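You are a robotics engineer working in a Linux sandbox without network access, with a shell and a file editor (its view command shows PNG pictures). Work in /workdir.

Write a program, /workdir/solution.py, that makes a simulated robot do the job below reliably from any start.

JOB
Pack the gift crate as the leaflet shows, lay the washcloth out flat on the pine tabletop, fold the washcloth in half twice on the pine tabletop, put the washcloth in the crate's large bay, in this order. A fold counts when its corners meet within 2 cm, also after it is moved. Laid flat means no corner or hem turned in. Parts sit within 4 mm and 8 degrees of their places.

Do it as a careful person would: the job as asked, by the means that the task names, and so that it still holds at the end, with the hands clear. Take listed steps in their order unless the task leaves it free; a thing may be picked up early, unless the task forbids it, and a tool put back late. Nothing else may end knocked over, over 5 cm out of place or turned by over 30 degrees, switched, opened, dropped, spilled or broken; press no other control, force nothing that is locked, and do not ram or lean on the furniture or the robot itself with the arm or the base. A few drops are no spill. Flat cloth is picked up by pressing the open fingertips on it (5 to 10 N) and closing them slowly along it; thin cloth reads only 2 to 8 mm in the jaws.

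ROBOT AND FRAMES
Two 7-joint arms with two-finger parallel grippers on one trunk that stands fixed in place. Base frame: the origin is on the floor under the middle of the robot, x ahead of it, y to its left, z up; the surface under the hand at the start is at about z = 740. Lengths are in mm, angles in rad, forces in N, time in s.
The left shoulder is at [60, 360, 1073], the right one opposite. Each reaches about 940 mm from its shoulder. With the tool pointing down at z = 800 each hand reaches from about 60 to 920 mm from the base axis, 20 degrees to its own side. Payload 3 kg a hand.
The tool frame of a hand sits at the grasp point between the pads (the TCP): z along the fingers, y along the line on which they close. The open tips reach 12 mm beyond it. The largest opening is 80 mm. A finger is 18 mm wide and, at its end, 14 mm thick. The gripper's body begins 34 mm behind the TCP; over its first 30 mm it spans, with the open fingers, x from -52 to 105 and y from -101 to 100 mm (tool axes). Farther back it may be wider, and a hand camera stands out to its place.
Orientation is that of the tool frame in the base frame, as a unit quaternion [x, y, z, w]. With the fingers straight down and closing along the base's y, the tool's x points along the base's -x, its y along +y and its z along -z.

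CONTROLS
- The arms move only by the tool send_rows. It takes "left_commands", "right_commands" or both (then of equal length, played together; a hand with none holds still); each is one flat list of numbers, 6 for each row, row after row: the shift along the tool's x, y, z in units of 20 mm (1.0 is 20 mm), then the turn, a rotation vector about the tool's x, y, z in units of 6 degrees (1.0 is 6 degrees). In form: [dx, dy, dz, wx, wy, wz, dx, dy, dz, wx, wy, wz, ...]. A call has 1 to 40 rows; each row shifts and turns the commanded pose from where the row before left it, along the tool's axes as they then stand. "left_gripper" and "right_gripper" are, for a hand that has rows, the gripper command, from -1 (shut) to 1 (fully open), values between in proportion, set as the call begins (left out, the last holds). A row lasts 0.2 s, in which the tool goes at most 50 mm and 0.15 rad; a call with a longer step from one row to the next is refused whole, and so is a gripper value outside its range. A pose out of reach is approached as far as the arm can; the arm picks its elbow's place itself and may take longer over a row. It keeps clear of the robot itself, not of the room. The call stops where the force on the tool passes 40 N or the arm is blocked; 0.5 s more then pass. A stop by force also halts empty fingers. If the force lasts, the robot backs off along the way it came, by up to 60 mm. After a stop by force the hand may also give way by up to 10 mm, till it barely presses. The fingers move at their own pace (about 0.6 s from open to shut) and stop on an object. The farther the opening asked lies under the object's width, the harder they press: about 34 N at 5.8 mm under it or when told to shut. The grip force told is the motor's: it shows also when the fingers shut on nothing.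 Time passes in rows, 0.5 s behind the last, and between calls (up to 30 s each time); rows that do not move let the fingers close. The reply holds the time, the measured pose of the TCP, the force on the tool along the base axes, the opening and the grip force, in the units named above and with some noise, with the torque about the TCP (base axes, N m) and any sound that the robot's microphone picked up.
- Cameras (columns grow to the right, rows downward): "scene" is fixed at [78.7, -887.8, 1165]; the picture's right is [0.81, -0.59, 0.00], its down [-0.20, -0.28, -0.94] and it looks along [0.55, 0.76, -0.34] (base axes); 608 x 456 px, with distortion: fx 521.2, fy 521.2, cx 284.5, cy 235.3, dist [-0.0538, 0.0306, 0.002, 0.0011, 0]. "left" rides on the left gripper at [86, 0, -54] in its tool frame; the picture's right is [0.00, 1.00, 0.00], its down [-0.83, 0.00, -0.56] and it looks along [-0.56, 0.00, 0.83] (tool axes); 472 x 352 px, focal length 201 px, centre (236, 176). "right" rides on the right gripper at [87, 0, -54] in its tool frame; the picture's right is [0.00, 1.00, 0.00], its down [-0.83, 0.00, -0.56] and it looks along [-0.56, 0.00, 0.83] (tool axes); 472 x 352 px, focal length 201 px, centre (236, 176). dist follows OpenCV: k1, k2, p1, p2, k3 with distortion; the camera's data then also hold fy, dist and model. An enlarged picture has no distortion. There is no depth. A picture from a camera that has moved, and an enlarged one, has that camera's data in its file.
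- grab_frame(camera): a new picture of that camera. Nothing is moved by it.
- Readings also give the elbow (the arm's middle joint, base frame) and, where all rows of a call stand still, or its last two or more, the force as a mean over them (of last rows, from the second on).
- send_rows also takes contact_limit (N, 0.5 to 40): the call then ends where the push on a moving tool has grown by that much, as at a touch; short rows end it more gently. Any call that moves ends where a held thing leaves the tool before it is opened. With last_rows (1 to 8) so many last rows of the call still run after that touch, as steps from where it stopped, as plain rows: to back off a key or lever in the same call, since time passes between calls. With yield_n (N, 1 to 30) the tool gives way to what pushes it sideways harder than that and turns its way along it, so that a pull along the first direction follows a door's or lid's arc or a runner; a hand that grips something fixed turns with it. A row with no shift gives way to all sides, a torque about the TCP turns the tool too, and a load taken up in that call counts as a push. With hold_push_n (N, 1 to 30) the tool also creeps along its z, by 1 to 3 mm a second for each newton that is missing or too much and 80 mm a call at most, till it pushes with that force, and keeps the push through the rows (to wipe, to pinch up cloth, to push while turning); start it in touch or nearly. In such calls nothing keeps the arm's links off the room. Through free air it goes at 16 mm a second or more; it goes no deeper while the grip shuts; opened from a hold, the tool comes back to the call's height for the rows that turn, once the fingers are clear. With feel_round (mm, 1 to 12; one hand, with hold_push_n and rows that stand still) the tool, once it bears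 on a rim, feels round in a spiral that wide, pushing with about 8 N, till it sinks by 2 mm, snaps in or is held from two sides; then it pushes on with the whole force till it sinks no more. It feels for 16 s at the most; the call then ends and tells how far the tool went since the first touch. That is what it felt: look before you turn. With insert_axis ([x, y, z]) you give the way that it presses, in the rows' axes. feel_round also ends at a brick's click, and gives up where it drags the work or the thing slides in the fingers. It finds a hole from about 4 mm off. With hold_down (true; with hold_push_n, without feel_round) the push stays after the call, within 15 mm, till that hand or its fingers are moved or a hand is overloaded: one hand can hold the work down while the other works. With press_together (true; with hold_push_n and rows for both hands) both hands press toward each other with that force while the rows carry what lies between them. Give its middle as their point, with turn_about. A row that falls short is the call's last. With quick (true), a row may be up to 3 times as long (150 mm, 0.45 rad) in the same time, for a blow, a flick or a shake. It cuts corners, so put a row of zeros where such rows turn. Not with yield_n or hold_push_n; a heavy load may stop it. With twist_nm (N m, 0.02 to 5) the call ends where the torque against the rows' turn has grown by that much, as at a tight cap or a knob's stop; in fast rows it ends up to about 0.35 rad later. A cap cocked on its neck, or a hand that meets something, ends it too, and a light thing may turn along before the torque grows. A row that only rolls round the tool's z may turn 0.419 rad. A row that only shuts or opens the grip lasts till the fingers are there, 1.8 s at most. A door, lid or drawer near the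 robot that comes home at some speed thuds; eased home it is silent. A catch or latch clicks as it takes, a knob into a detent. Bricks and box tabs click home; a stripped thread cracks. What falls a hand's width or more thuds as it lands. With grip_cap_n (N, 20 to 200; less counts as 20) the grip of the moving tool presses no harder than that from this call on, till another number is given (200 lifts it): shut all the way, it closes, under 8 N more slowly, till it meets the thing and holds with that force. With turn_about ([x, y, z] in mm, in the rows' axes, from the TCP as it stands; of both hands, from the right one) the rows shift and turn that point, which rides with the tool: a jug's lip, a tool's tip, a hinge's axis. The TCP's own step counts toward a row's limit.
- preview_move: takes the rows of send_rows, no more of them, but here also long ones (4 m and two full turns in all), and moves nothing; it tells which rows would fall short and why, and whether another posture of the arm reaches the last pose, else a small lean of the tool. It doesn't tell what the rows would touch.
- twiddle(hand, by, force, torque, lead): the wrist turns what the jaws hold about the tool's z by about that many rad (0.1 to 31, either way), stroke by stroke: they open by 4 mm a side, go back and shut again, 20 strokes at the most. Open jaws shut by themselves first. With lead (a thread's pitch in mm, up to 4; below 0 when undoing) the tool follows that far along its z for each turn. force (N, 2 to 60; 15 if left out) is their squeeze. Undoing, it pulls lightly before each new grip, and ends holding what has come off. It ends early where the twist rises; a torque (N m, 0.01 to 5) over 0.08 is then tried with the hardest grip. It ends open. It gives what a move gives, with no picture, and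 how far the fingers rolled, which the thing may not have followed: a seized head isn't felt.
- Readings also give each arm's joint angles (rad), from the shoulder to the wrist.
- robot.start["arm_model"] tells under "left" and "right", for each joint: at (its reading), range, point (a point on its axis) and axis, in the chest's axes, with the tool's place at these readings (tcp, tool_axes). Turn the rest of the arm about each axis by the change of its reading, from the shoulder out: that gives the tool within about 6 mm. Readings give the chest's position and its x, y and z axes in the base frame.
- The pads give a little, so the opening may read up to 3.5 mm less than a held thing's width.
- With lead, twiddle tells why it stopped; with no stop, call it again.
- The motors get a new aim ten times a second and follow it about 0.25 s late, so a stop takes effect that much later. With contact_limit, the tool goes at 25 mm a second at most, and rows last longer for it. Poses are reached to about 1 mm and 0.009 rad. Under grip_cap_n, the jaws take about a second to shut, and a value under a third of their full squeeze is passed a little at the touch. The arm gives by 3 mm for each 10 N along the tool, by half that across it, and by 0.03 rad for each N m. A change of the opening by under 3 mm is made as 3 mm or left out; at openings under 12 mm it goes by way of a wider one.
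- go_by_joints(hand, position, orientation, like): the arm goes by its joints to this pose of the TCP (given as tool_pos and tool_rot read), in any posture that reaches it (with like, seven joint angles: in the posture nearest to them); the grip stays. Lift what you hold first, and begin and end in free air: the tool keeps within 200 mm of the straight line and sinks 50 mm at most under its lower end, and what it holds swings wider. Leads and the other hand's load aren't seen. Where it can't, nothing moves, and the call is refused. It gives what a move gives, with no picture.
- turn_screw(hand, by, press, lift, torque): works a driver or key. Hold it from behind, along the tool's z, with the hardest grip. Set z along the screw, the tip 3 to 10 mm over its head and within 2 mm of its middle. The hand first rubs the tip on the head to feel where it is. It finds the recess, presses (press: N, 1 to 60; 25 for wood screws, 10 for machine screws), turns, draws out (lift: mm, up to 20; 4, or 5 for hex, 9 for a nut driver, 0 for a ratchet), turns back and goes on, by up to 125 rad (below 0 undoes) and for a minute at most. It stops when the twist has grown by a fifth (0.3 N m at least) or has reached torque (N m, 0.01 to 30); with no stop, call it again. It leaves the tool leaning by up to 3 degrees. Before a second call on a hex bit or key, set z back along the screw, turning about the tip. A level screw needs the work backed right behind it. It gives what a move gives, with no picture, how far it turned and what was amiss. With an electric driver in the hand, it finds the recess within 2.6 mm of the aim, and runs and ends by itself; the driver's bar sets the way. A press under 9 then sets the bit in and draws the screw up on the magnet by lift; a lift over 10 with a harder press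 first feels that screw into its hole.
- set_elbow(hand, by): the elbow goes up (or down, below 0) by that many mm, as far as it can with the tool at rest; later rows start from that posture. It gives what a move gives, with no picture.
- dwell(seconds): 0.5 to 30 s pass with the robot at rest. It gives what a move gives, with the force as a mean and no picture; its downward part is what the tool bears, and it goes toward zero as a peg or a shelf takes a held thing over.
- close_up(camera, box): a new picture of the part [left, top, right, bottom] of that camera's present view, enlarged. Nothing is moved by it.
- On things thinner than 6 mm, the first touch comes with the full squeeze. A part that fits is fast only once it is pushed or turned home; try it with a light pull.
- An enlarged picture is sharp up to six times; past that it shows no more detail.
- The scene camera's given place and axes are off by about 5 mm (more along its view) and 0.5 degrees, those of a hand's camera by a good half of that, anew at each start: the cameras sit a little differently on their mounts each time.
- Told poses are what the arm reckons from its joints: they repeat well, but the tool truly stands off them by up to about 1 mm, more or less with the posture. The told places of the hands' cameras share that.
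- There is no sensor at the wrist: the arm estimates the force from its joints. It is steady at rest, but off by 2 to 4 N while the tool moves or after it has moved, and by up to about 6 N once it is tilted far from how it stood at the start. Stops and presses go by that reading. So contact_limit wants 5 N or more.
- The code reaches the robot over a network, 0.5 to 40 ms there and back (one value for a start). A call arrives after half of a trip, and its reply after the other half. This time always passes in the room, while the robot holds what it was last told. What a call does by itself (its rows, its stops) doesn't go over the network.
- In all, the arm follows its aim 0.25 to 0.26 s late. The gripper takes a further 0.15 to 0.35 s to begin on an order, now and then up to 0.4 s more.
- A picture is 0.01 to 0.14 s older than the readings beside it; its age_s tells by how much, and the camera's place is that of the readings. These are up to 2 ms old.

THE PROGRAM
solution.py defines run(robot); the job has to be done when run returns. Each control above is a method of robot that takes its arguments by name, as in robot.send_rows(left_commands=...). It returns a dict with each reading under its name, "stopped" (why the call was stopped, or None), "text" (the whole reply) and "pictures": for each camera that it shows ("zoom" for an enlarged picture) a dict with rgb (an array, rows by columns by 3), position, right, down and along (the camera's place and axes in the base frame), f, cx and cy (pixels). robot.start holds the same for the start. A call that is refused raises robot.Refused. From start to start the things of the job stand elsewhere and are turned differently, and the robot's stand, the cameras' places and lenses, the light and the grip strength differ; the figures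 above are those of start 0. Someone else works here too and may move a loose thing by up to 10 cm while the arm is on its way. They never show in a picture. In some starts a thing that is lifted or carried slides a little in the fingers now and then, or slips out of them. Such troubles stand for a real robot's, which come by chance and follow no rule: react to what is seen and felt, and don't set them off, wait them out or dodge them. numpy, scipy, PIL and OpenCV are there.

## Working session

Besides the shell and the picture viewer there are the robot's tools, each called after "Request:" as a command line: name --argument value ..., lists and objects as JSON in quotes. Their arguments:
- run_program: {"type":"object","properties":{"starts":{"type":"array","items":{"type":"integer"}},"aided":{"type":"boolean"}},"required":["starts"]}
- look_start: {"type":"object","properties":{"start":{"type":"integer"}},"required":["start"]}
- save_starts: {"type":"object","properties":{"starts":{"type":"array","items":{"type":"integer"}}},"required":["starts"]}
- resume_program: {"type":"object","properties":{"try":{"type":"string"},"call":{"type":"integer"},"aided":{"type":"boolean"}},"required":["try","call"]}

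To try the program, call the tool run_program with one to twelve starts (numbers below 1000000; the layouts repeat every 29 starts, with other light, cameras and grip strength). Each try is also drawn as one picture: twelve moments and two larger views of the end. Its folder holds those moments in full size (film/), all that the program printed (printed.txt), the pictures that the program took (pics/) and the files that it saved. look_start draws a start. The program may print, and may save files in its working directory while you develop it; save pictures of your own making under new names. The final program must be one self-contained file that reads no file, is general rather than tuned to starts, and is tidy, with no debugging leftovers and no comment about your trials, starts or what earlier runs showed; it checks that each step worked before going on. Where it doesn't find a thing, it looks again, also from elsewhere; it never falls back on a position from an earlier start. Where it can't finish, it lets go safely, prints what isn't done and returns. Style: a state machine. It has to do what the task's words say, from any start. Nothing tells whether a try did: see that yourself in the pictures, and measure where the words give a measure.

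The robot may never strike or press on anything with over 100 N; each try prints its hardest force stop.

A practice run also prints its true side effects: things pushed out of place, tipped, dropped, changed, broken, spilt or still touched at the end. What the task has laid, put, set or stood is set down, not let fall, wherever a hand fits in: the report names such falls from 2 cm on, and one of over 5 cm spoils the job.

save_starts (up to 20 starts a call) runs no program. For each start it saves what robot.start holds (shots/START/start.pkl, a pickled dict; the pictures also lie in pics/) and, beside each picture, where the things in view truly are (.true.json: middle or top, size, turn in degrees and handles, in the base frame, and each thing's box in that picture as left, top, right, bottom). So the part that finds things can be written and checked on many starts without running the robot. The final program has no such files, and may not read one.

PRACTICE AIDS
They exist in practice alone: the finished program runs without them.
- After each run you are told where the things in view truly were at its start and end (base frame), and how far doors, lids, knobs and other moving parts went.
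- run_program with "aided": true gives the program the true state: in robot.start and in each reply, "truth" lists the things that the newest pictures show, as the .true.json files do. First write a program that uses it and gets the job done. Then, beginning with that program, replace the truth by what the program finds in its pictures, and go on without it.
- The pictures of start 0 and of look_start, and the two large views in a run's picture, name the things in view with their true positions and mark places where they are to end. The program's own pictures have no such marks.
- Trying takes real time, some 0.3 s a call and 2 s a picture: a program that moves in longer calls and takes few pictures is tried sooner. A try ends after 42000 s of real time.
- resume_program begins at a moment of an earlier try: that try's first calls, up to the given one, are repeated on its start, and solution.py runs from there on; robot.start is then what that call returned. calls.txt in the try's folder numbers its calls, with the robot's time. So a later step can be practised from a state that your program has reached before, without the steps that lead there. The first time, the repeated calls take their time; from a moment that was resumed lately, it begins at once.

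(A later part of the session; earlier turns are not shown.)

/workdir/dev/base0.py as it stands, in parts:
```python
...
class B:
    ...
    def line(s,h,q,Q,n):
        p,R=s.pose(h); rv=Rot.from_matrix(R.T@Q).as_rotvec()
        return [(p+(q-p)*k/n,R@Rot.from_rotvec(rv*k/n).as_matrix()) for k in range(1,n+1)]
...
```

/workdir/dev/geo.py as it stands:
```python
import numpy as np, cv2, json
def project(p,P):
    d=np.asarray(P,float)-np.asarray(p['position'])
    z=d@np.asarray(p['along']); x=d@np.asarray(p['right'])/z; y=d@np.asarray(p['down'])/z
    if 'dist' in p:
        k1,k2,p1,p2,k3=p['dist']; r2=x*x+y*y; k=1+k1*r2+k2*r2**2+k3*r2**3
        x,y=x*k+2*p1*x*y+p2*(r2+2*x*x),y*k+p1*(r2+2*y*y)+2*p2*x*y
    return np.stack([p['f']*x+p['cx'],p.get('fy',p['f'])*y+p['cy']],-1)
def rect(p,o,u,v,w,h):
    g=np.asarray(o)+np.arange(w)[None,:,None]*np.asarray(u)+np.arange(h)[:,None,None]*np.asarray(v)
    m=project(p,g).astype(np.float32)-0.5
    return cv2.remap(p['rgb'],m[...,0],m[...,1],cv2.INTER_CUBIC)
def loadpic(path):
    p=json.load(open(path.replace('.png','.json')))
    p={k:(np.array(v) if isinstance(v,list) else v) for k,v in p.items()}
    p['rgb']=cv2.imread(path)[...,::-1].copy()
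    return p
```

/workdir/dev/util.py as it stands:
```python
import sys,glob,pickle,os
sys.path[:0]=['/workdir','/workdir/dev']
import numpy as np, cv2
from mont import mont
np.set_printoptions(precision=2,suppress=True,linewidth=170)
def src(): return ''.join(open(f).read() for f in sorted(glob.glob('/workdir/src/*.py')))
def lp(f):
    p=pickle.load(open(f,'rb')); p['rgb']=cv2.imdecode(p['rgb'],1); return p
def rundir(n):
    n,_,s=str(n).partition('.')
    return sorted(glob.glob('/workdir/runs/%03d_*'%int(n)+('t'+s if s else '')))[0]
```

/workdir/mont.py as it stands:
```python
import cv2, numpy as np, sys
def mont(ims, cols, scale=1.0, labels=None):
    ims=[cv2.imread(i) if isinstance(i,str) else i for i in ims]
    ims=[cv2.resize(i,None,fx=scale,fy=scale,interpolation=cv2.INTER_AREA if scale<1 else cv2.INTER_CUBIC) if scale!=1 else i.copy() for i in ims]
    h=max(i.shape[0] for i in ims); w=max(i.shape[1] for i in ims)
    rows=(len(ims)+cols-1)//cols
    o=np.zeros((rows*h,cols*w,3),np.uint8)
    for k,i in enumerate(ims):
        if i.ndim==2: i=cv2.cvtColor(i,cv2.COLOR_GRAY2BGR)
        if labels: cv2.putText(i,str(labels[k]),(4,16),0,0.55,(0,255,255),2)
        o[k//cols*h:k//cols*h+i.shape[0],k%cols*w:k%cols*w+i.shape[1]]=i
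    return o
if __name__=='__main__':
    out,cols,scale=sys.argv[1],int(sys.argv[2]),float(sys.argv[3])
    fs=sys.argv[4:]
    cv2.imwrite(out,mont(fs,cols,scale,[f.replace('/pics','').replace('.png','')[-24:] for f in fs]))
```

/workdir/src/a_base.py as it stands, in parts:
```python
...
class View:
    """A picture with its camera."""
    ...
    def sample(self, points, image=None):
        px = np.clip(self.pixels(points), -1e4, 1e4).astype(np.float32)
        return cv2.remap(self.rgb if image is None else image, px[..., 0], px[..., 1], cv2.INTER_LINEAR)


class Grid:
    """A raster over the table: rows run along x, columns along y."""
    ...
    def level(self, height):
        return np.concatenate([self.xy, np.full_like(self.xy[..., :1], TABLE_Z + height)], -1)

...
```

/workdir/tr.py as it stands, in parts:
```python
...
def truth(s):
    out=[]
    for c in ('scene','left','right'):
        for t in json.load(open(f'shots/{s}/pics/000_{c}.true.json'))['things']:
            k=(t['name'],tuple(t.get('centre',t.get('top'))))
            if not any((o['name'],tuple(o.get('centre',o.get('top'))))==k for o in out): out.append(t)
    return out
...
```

View /workdir/tmp/a.png

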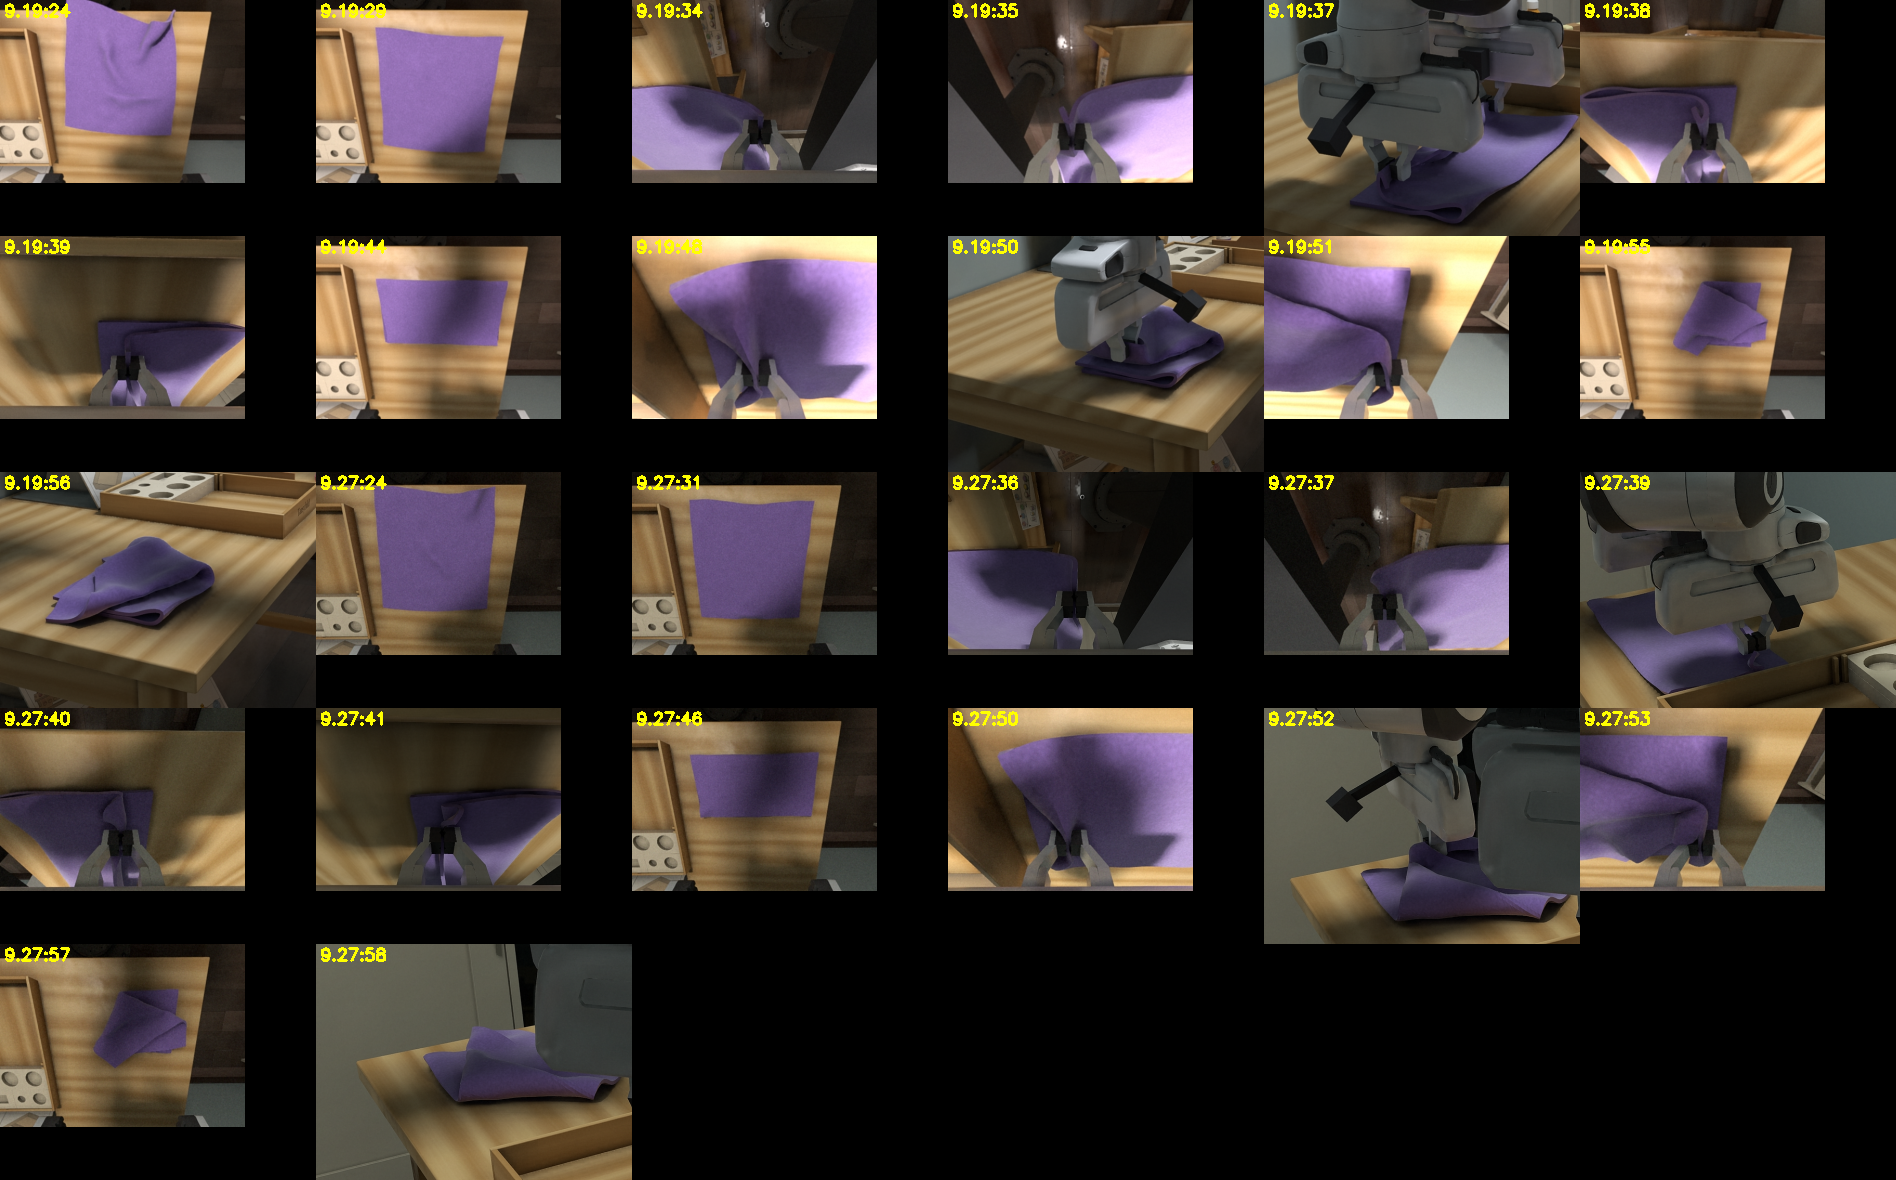

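```bash
cd /workdir && python3 mont.py tmp/a.png 4 1.0 runs/003_start0/pics/0{01,04,07,11,12,13,14}_zoom.png runs/003_start0/pics/0{03,06,10}_right.png; cat runs/003_start0/printed.txt | cut -c1-260 | head -40
```

```text
[{"name": "crate divider", "centre": [552.0, -238.0, 771.0], "size": [194.0, 5.0, 52.0], "yaw": -4.0, "tilt": 0, "foot_top_z": [745.0, 797.0]}, {"name": "bubble bath bottle", "centre": [559.0, -401.0, 782.0], "size": [34.0, 34.0, 84.0], "yaw": -49.0, "tilt": 0
2.19 times; it has an f, cx and cy of its own
{'position': array([  78.7, -887.8, 1165. ]), 'right': array([ 0.8106, -0.5856,  0.    ]), 'down': array([-0.1988, -0.2751, -0.9406]), 'along': array([ 0.5508,  0.7625, -0.3394]), 'f': 1142.2, 'cx': 36.9, 'cy': 267.4, 'age_s': 0.022} (454, 608, 3) ['stopped', 
go left [ 560  300 1080] err [ 0.5 -1.6 -0.4] 0.11 F [-1.5, 0.8, -1.6] gap 80.1 0.1 t 2.3 None
go right [ 640 -200 1000] err [ 0.2 -1.8  0.7] 0.41 F [-1.1, -0.5, 0.5] gap 80.1 0.0 t 2.3 None
time: 2.3
left_tool_pos: [560.5, 298.4, 1079.6]
left_tool_rot: [0.0, 1.0, 0.0, -0.001]
left_wrist_force: [-1.5, 0.8, -1.6]
left_torque: [-0.01, -0.44, 0.19]
left_finger_gap: 80.1
left_finger_force: 0.1
left_joint angles: [0.201, -0.134, -0.075, 2.201, -0.012, 1.077, 0.133]
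left_elbow: [100.0, 357.8, 1397.1]
right_tool_pos: [640.2, -201.8, 1000.7]
right_tool_rot: [0.001, 0.985, 0.003, 0.172]
right_wrist_force: [-1.1, -0.5, 0.5]
right_torque: [-0.02, 0.1, 0.0]
right_finger_gap: 80.1
right_finger_force: 0.0
right_joint angles: [0.129, 0.117, 0.141, 2.225, -0.229, 0.473, 0.457]
right_elbow: [176.2, -332.9, 1377.0]
left joints allow a turn about the tool's z of: [3.84, -1.92]
right joints allow a turn about the tool's z of: [1.571, -4.189]
chest position: [0.0, 0.1, 1073.0]
chest axes: [[1.0, 0.0001, 0.0], [-0.0001, 1.0, -0.0001], [0.0, 0.0001, 1.0]]
dict_keys(['stopped', 'text', 'time', 'left_tool_pos', 'left_tool_rot', 'left_wrist_force', 'left_torque', 'left_finger_gap', 'left_finger_force', 'left_joint angles', 'left_elbow', 'right_tool_pos', 'right_tool_rot', 'right_wrist_force', 'right_torque', 'righ
{'position': array([ 539.5, -201.8, 1022.4]), 'right': array([0.0028, 1.    , 0.0062]), 'down': array([ 0.5869, -0.0067,  0.8095]), 'along': array([ 0.8096,  0.0015, -0.5869]), 'f': 321.5, 'cx': 237.6, 'cy': 185.6, 'age_s': 0.037} (352, 472, 3)
go right [620 -75 900] err [ 0.7  0.8 -1.1] 0.41 F [-1.0, 0.7, 0.4] gap 80.1 0.0 t 4.6 None
go right [ 560 -330  950] err [ 0.3  1.5 -1. ] 0.27 F [-2.0, 1.3, 0.4] gap 80.1 0.1 t 7.1 None
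```

View /workdir/tmp/a.png

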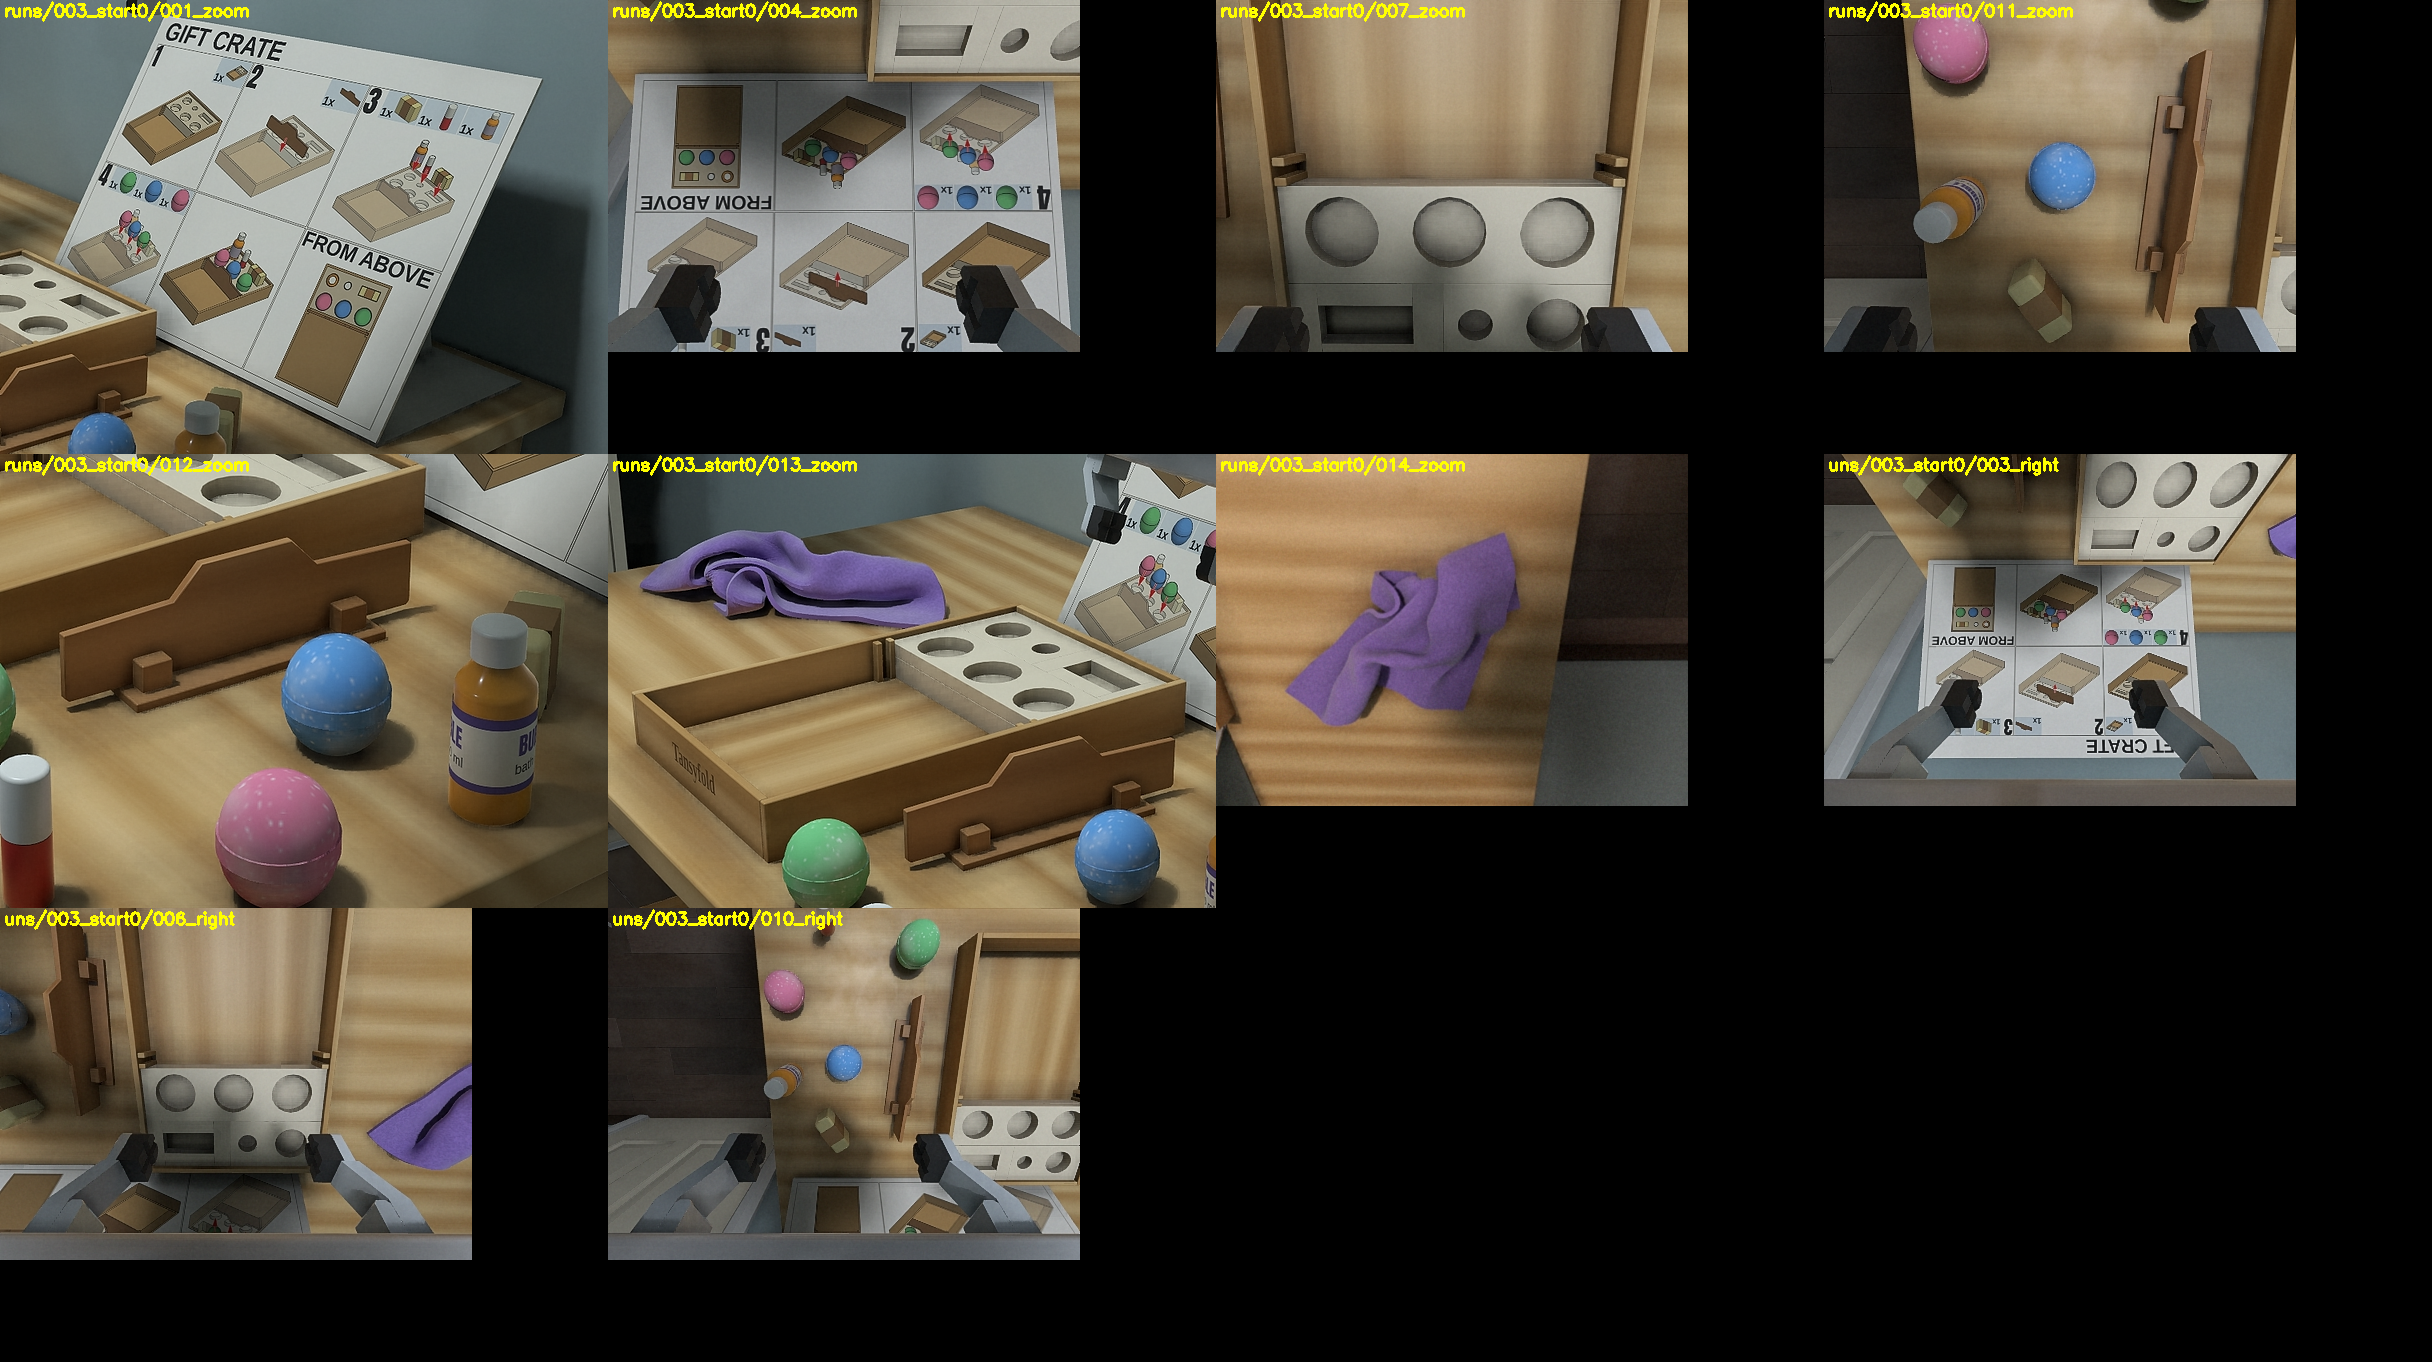

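```bash
cd /workdir && cat > dev/g1.py <<'E'
from util import *
from geo import loadpic
exec(src())
fs=['003_right','004_zoom','006_right','007_zoom','010_right','000_right','000_left']
V=[]
for f in fs:
    p=loadpic('runs/003_start0/pics/%s.png'%f); V.append(View(p))
G=Grid([556+10,-75-115],[556+175,-75+115],0.4)
ims=[]
for v in V:
    im=v.sample(G.level(float(sys.argv[1]))).copy()
    for a in range(20,175,20):
        r=int((556+a-G.low[0])/G.step); cv2.line(im,(0,r),(12,r),(255,0,0)); cv2.putText(im,str(a),(12,r+4),0,.4,(255,0,0))
        for b in range(-100,101,20):
            c=int((-75+b-G.low[1])/G.step); cv2.circle(im,(c,r),1,(255,0,0),-1)
    ims.append(im[...,::-1])
cv2.imwrite('tmp/a.png',mont(ims,3,1.0,fs))
E
PYTHONPATH=dev python3 dev/g1.py 32
```

```text
Traceback (most recent call last):
  File "/workdir/dev/g1.py", line 1, in <module>
    from util import *
  File "/workdir/dev/util.py", line 3, in <module>
    import numpy as np, cv2
ModuleNotFoundError: No module named 'cv2'
```

View /workdir/tmp/a.png

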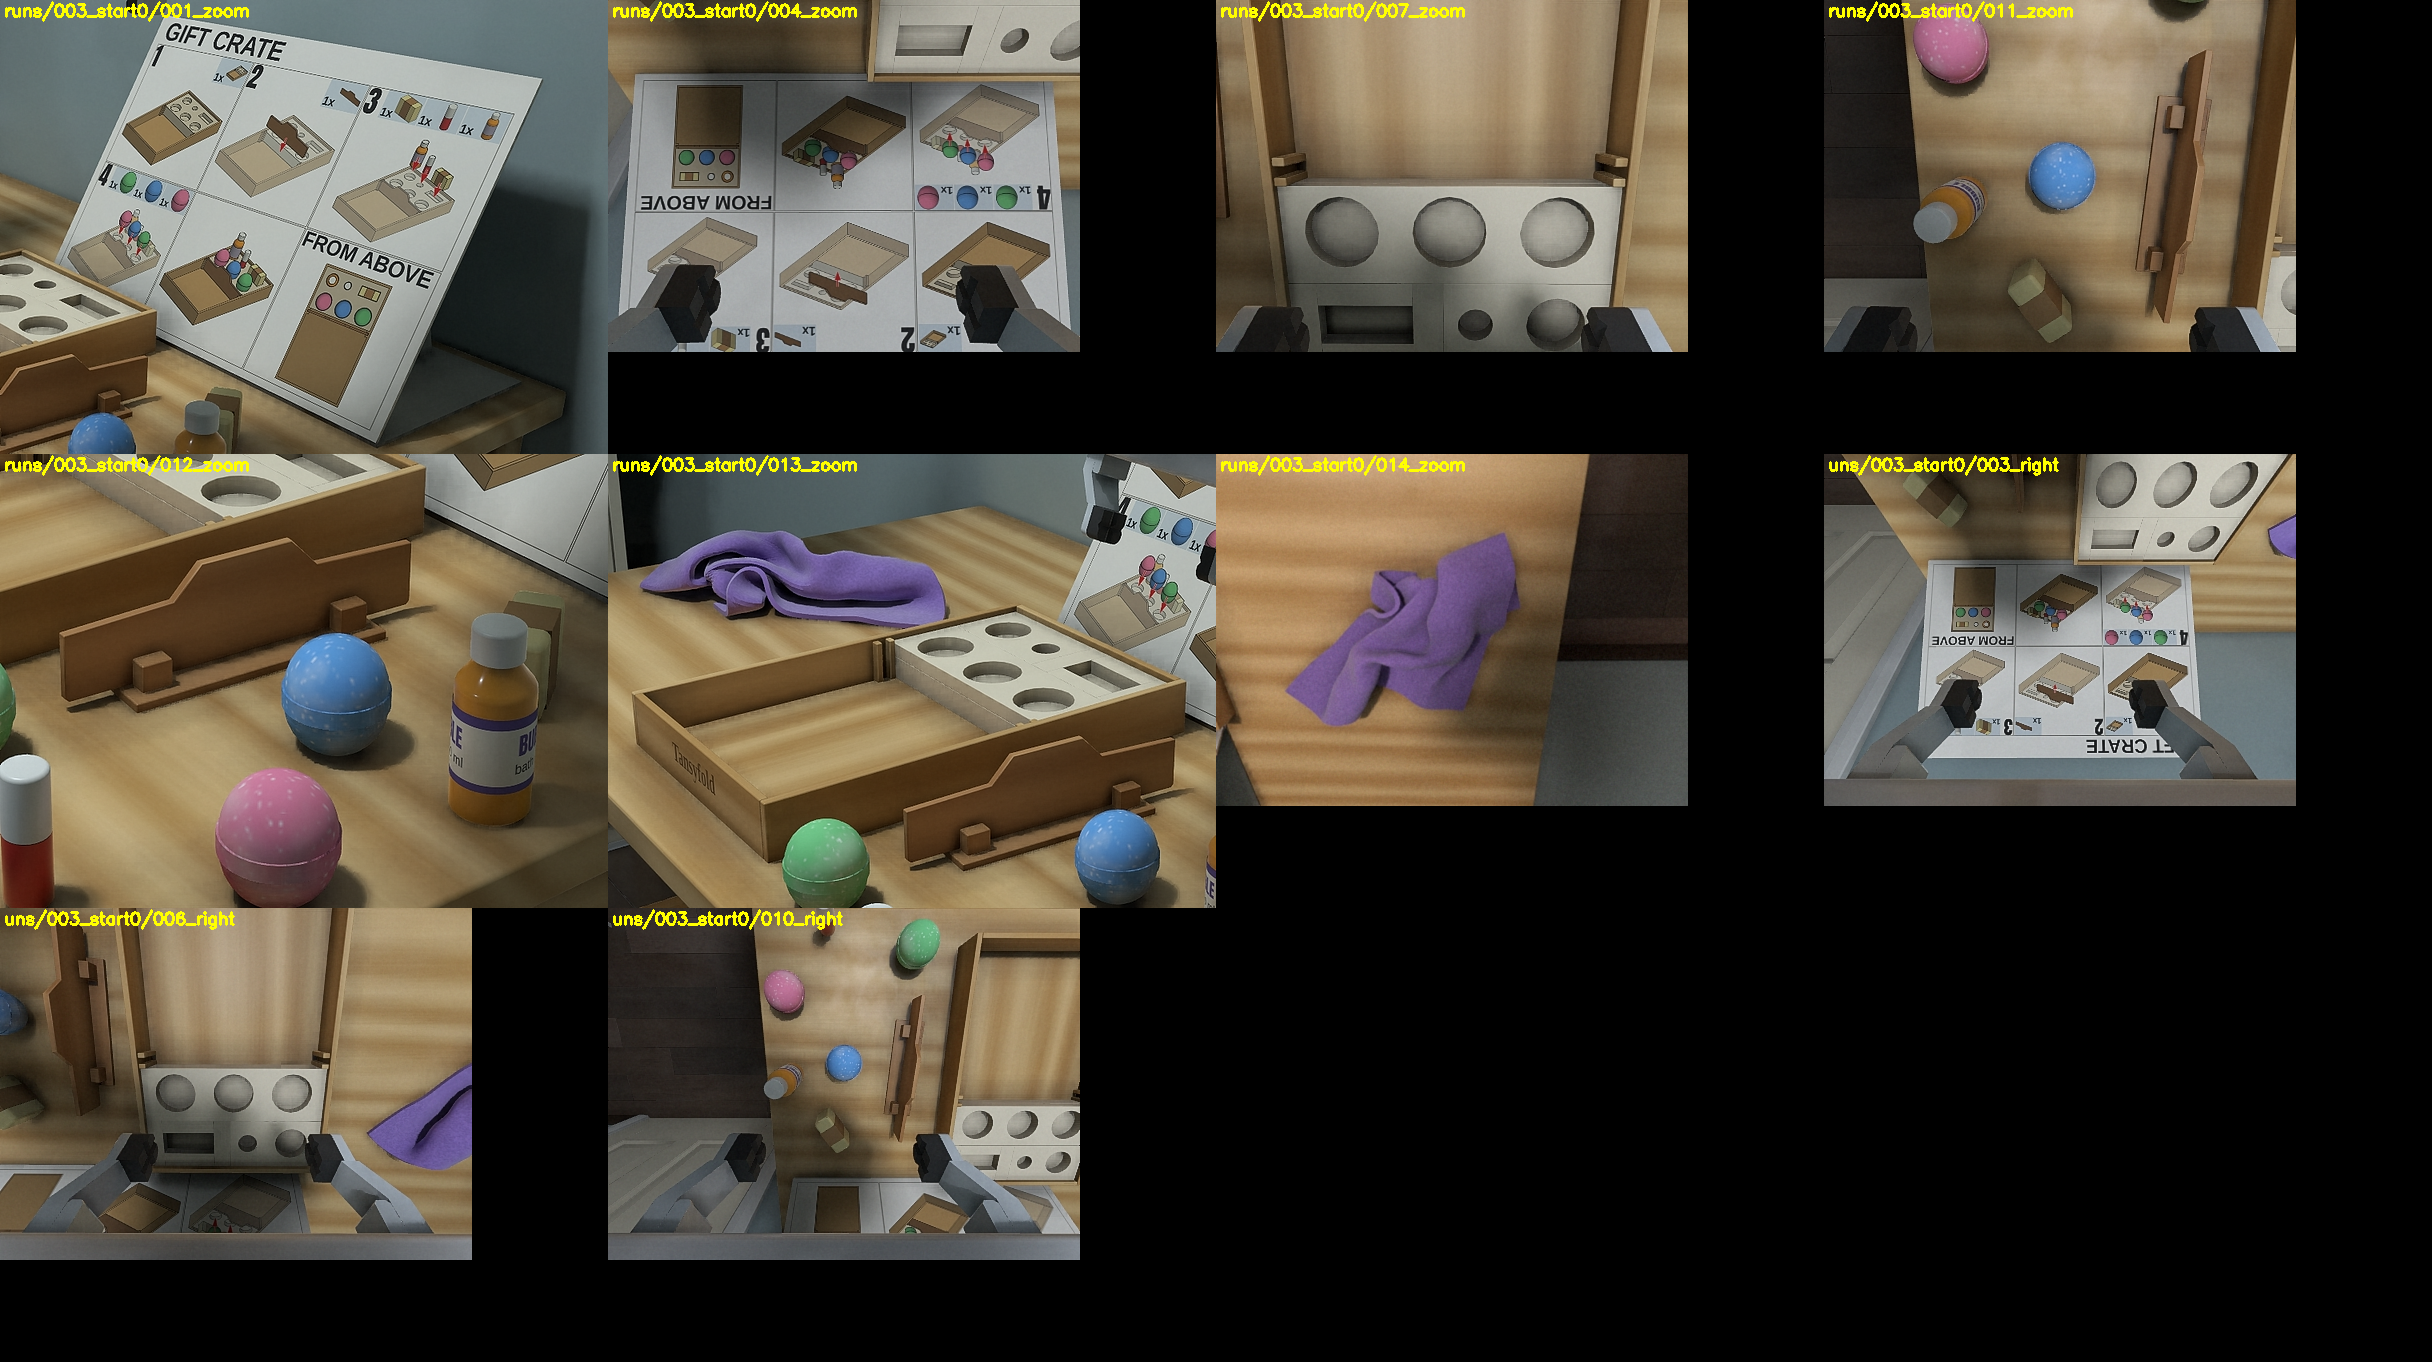

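```bash
cd /workdir && python3 dev/g1.py 32 && echo ok
```

```text
ok
```

View /workdir/tmp/a.png

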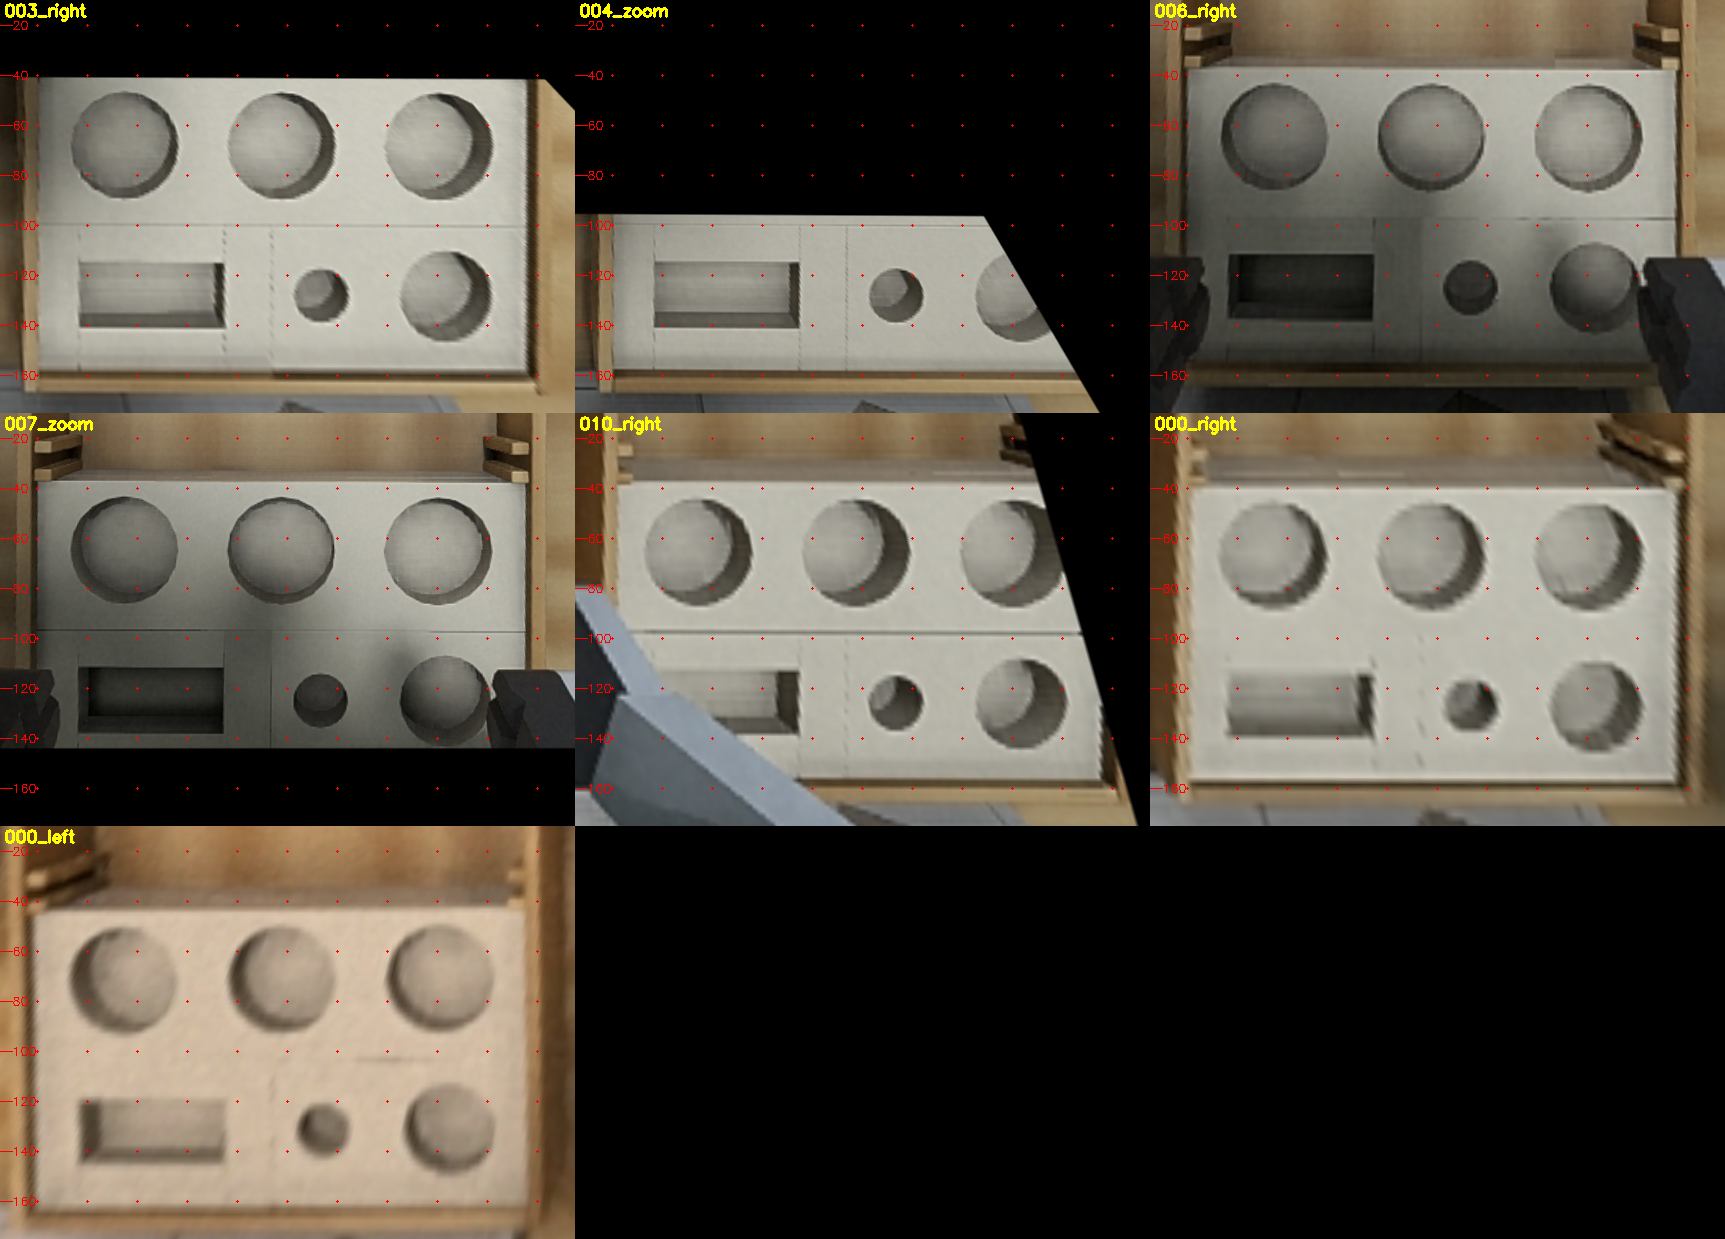

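```bash
cd /workdir
python3 - <<'E'
from tr import *
S={'L':np.array([60,360]),'R':np.array([60,-360])}
for s in range(29):
    T=truth(s); g=lambda n:[np.array(t.get('centre',t.get('top'))[:2]) for t in T if t['name']==n]
    c=g('pine gift crate')[0]
    o='%2d crate %s'%(s,np.int32(c))
    for n,p in(('guest soap',(128,-52)),('lip balm',(128,16)),('bubble bath bottle',(128,66))):
        a=g(n)
        o+=' | %s %s R%d>%d L%d>%d'%(n[-4:],np.int32(a[0]),*[np.linalg.norm(q-S[h]) for h in 'RL' for q in(a[0],c+p)]) if a else ' | -'
    o+=' balls '+' '.join('%d,%d'%tuple(b) for b in g('gift ball'))
    print(o)
E
```

```text
 0 crate [556 -75] | soap [ 638 -341] R578>666 L908>791 | balm [ 371 -346] R311>692 L771>751 | ttle [ 559 -401] R500>715 L910>724 balls 451,-398 539,-325 400,-239
 1 crate [ 506 -125] | soap [ 610 -295] R553>602 L855>786 | balm [ 576 -344] R516>626 L872>741 | ttle [ 516 -386] R456>648 L874>710 balls 362,-450 578,-425 360,-369
 2 crate [656 -25] | soap [ 709 -268] R655>777 L903>845 | balm [ 718 -333] R658>804 L955>812 | ttle [ 792 -260] R738>827 L959>791 balls 494,-235 583,-364 509,-315
 3 crate [556 -75] | soap [ 633 -303] R575>666 L876>791 | balm [ 394 -315] R337>692 L753>751 | ttle [ 531 -342] R471>715 L845>724 balls 382,-388 607,-390 460,-297
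 4 crate [606 -75] | soap [ 701 -270] R647>713 L898>831 | balm [ 635 -381] R575>738 L937>793 | ttle [ 568 -406] R510>759 L919>768 balls 498,-303 741,-337 604,-318
 5 crate [606  25] | soap [ 626 -233] R580>751 L819>777 | balm [ 567 -235] R522>784 L781>745 | ttle [ 545 -300] R488>810 L819>725 balls 450,-268 732,-239 444,-142
 6 crate [606 -75] | soap [ 719 -306] R661>713 L936>831 | balm [ 635 -278] R580>738 L858>793 | ttle [ 566 -404] R507>759 L916>768 balls 554,-333 734,-370 448,-305
 7 crate [606  25] | soap [ 470 -142] R464>751 L648>777 | balm [ 492 -204] R459>784 L710>745 | ttle [ 522 -307] R465>810 L811>725 balls 444,-311 731,-242 592,-257
 8 crate [656 -25] | soap [ 643 -286] R587>777 L870>845 | balm [ 723 -159] R692>804 L841>812 | ttle [ 554 -353] R494>827 L867>791 balls 741,-301 554,-284 453,-285
 9 crate [656 -25] | soap [ 676 -326] R616>777 L921>845 | balm [ 794 -243] R743>804 L949>812 | ttle [ 630 -267] R577>827 L847>791 balls 519,-344 717,-262 535,-274
10 crate [606 -25] | soap [ 575 -342] R515>731 L870>803 | balm [ 737 -166] R704>759 L857>768 | ttle [ 695 -345] R635>784 L948>745 balls 487,-269 619,-262 435,-188
11 crate [606 -25] | soap [ 562 -342] R502>731 L863>803 | balm [ 632 -339] R572>759 L903>768 | ttle [ 548 -231] R504>784 L766>745 balls 673,-269 414,-214 491,-298
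12 crate [556 -75] | soap [ 643 -392] R583>666 L951>791 | balm [ 700 -259] R647>692 L890>751 | ttle [ 624 -306] R566>715 L872>724 balls 394,-367 505,-313 410,-291
13 crate [656 -75] | soap [ 538 -307] R480>760 L820>872 | balm [ 466 -395] R407>784 L857>836 | ttle [ 548 -234] R504>804 L768>812 balls 523,-393 758,-309 475,-242Traceback (most recent call last):
  File "<stdin>", line 5, in <module>
IndexError: list index out of range
```

```bash
cd /workdir && python3 - <<'E'
from tr import *
S={'L':np.array([60,360]),'R':np.array([60,-360])}
for s in range(14,29):
    T=truth(s); g=lambda n:[np.array(t.get('centre',t.get('top'))[:2]) for t in T if t['name']==n]
    c=g('pine tabletop')[0]+[-92,-65]
    o='%2d crate %s'%(s,np.int32(c))
    for n,p in(('guest soap',(128,-52)),('lip balm',(128,16)),('bubble bath bottle',(128,66))):
        a=g(n)
        o+=' | %s %s R%d>%d L%d>%d'%(n[-4:],np.int32(a[0]),*[np.linalg.norm(q-S[h]) for h in 'RL' for q in(a[0],c+p)]) if a else ' | -'
    o+=' balls '+' '.join('%d,%d'%tuple(b) for b in g('gift ball'))
    print(o, len(g('pine gift crate')))
d=pickle.load(open('shots/0/start.pkl','rb')); print(d['arm_model']['right'])
E
grep -h -i "body" runs/009_start0/printed.txt | cut -c1-500 | head -3
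```

```text
14 crate [706 -25] | soap [ 849 -340] R789>824 L1054>888 | balm [ 571 -158] R549>849 L727>857 | ttle [ 716 -275] R661>871 L912>837 balls 638,-289 827,-249 559,-255 0
15 crate [706  75] | soap [ 831 -220] R783>863 L964>844 | balm [ 652 -136] R632>895 L772>819 | ttle [ 739 -204] R696>921 L882>804 balls 540,-236 660,-220 823,-139 1
16 crate [606 -75] | soap [ 631 -312] R573>713 L881>831 | balm [ 713 -326] R653>738 L947>793 | ttle [ 657 -386] R597>759 L955>768 balls 450,-240 543,-363 462,-327 1
17 crate [656  25] | soap [ 775 -225] R727>796 L923>820 | balm [ 469 -241] R425>827 L726>791 | ttle [ 492 -121] R493>852 L646>772 balls 534,-292 688,-262 579,-207 1
18 crate [556 -75] | soap [ 626 -349] R566>666 L907>791 | balm [ 548 -289] R493>692 L812>751 | ttle [ 541 -388] R481>715 L889>724 balls 404,-381 648,-421 402,-274 1
19 crate [ 556 -125] | soap [ 591 -394] R532>650 L922>823 | balm [ 590 -462] R539>672 L978>780 | ttle [ 670 -378] R610>692 L957>751 balls 406,-326 513,-360 427,-423 1
20 crate [ 656 -125] | soap [ 756 -442] R700>746 L1061>901 | balm [ 799 -423] R741>766 L1076>862 | ttle [ 560 -464] R510>784 L963>836 balls 496,-437 693,-361 592,-367 1
21 crate [706 -25] | soap [ 749 -327] R689>824 L972>888 | balm [ 683 -351] R623>849 L945>857 | ttle [ 743 -251] R691>871 L916>837 balls 586,-357 542,-185 642,-277 1
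22 crate [606 -75] | soap [ 718 -371] R658>713 L983>831 | balm [ 573 -306] R515>738 L840>793 | ttle [ 554 -366] R494>759 L878>768 balls 463,-392 443,-217 479,-301 1
23 crate [656  25] | soap [ 671 -296] R614>796 L896>820 | balm [ 771 -243] R720>827 L932>791 | ttle [ 773 -298] R715>852 L970>772 balls 548,-236 698,-227 497,-137 1
24 crate [656 -75] | soap [ 545 -245] R498>760 L775>872 | balm [ 762 -344] R702>784 L994>836 | ttle [ 694 -306] R636>804 L919>812 balls 510,-401 616,-321 532,-318 1
25 crate [706  75] | soap [ 528 -244] R482>863 L764>844 | balm [ 724 -251] R672>895 L902>819 | ttle [ 780 -170] R744>921 L894>804 balls 632,-190 714,-165 522,-101 1
  #35 t92.8 L[7] [324.5,335.6,790.5] y-89.4 l[-0.2,-0.0] F[-0.7,0.0,-2.3] g4.7 R[7] [320.4,131.3,790.8] y90.6 l[-0.2,-0.1] F[0.2,0.4,0.1] g2.9  TXT left hand out of reach,approached as far as the arm can: row 6 (row 6: the arm would meet the robot's body; short by 4.0 mm and 0.0 rad)Traceback (most recent call last):
  File "<stdin>", line 5, in <module>
IndexError: list index out of range
```

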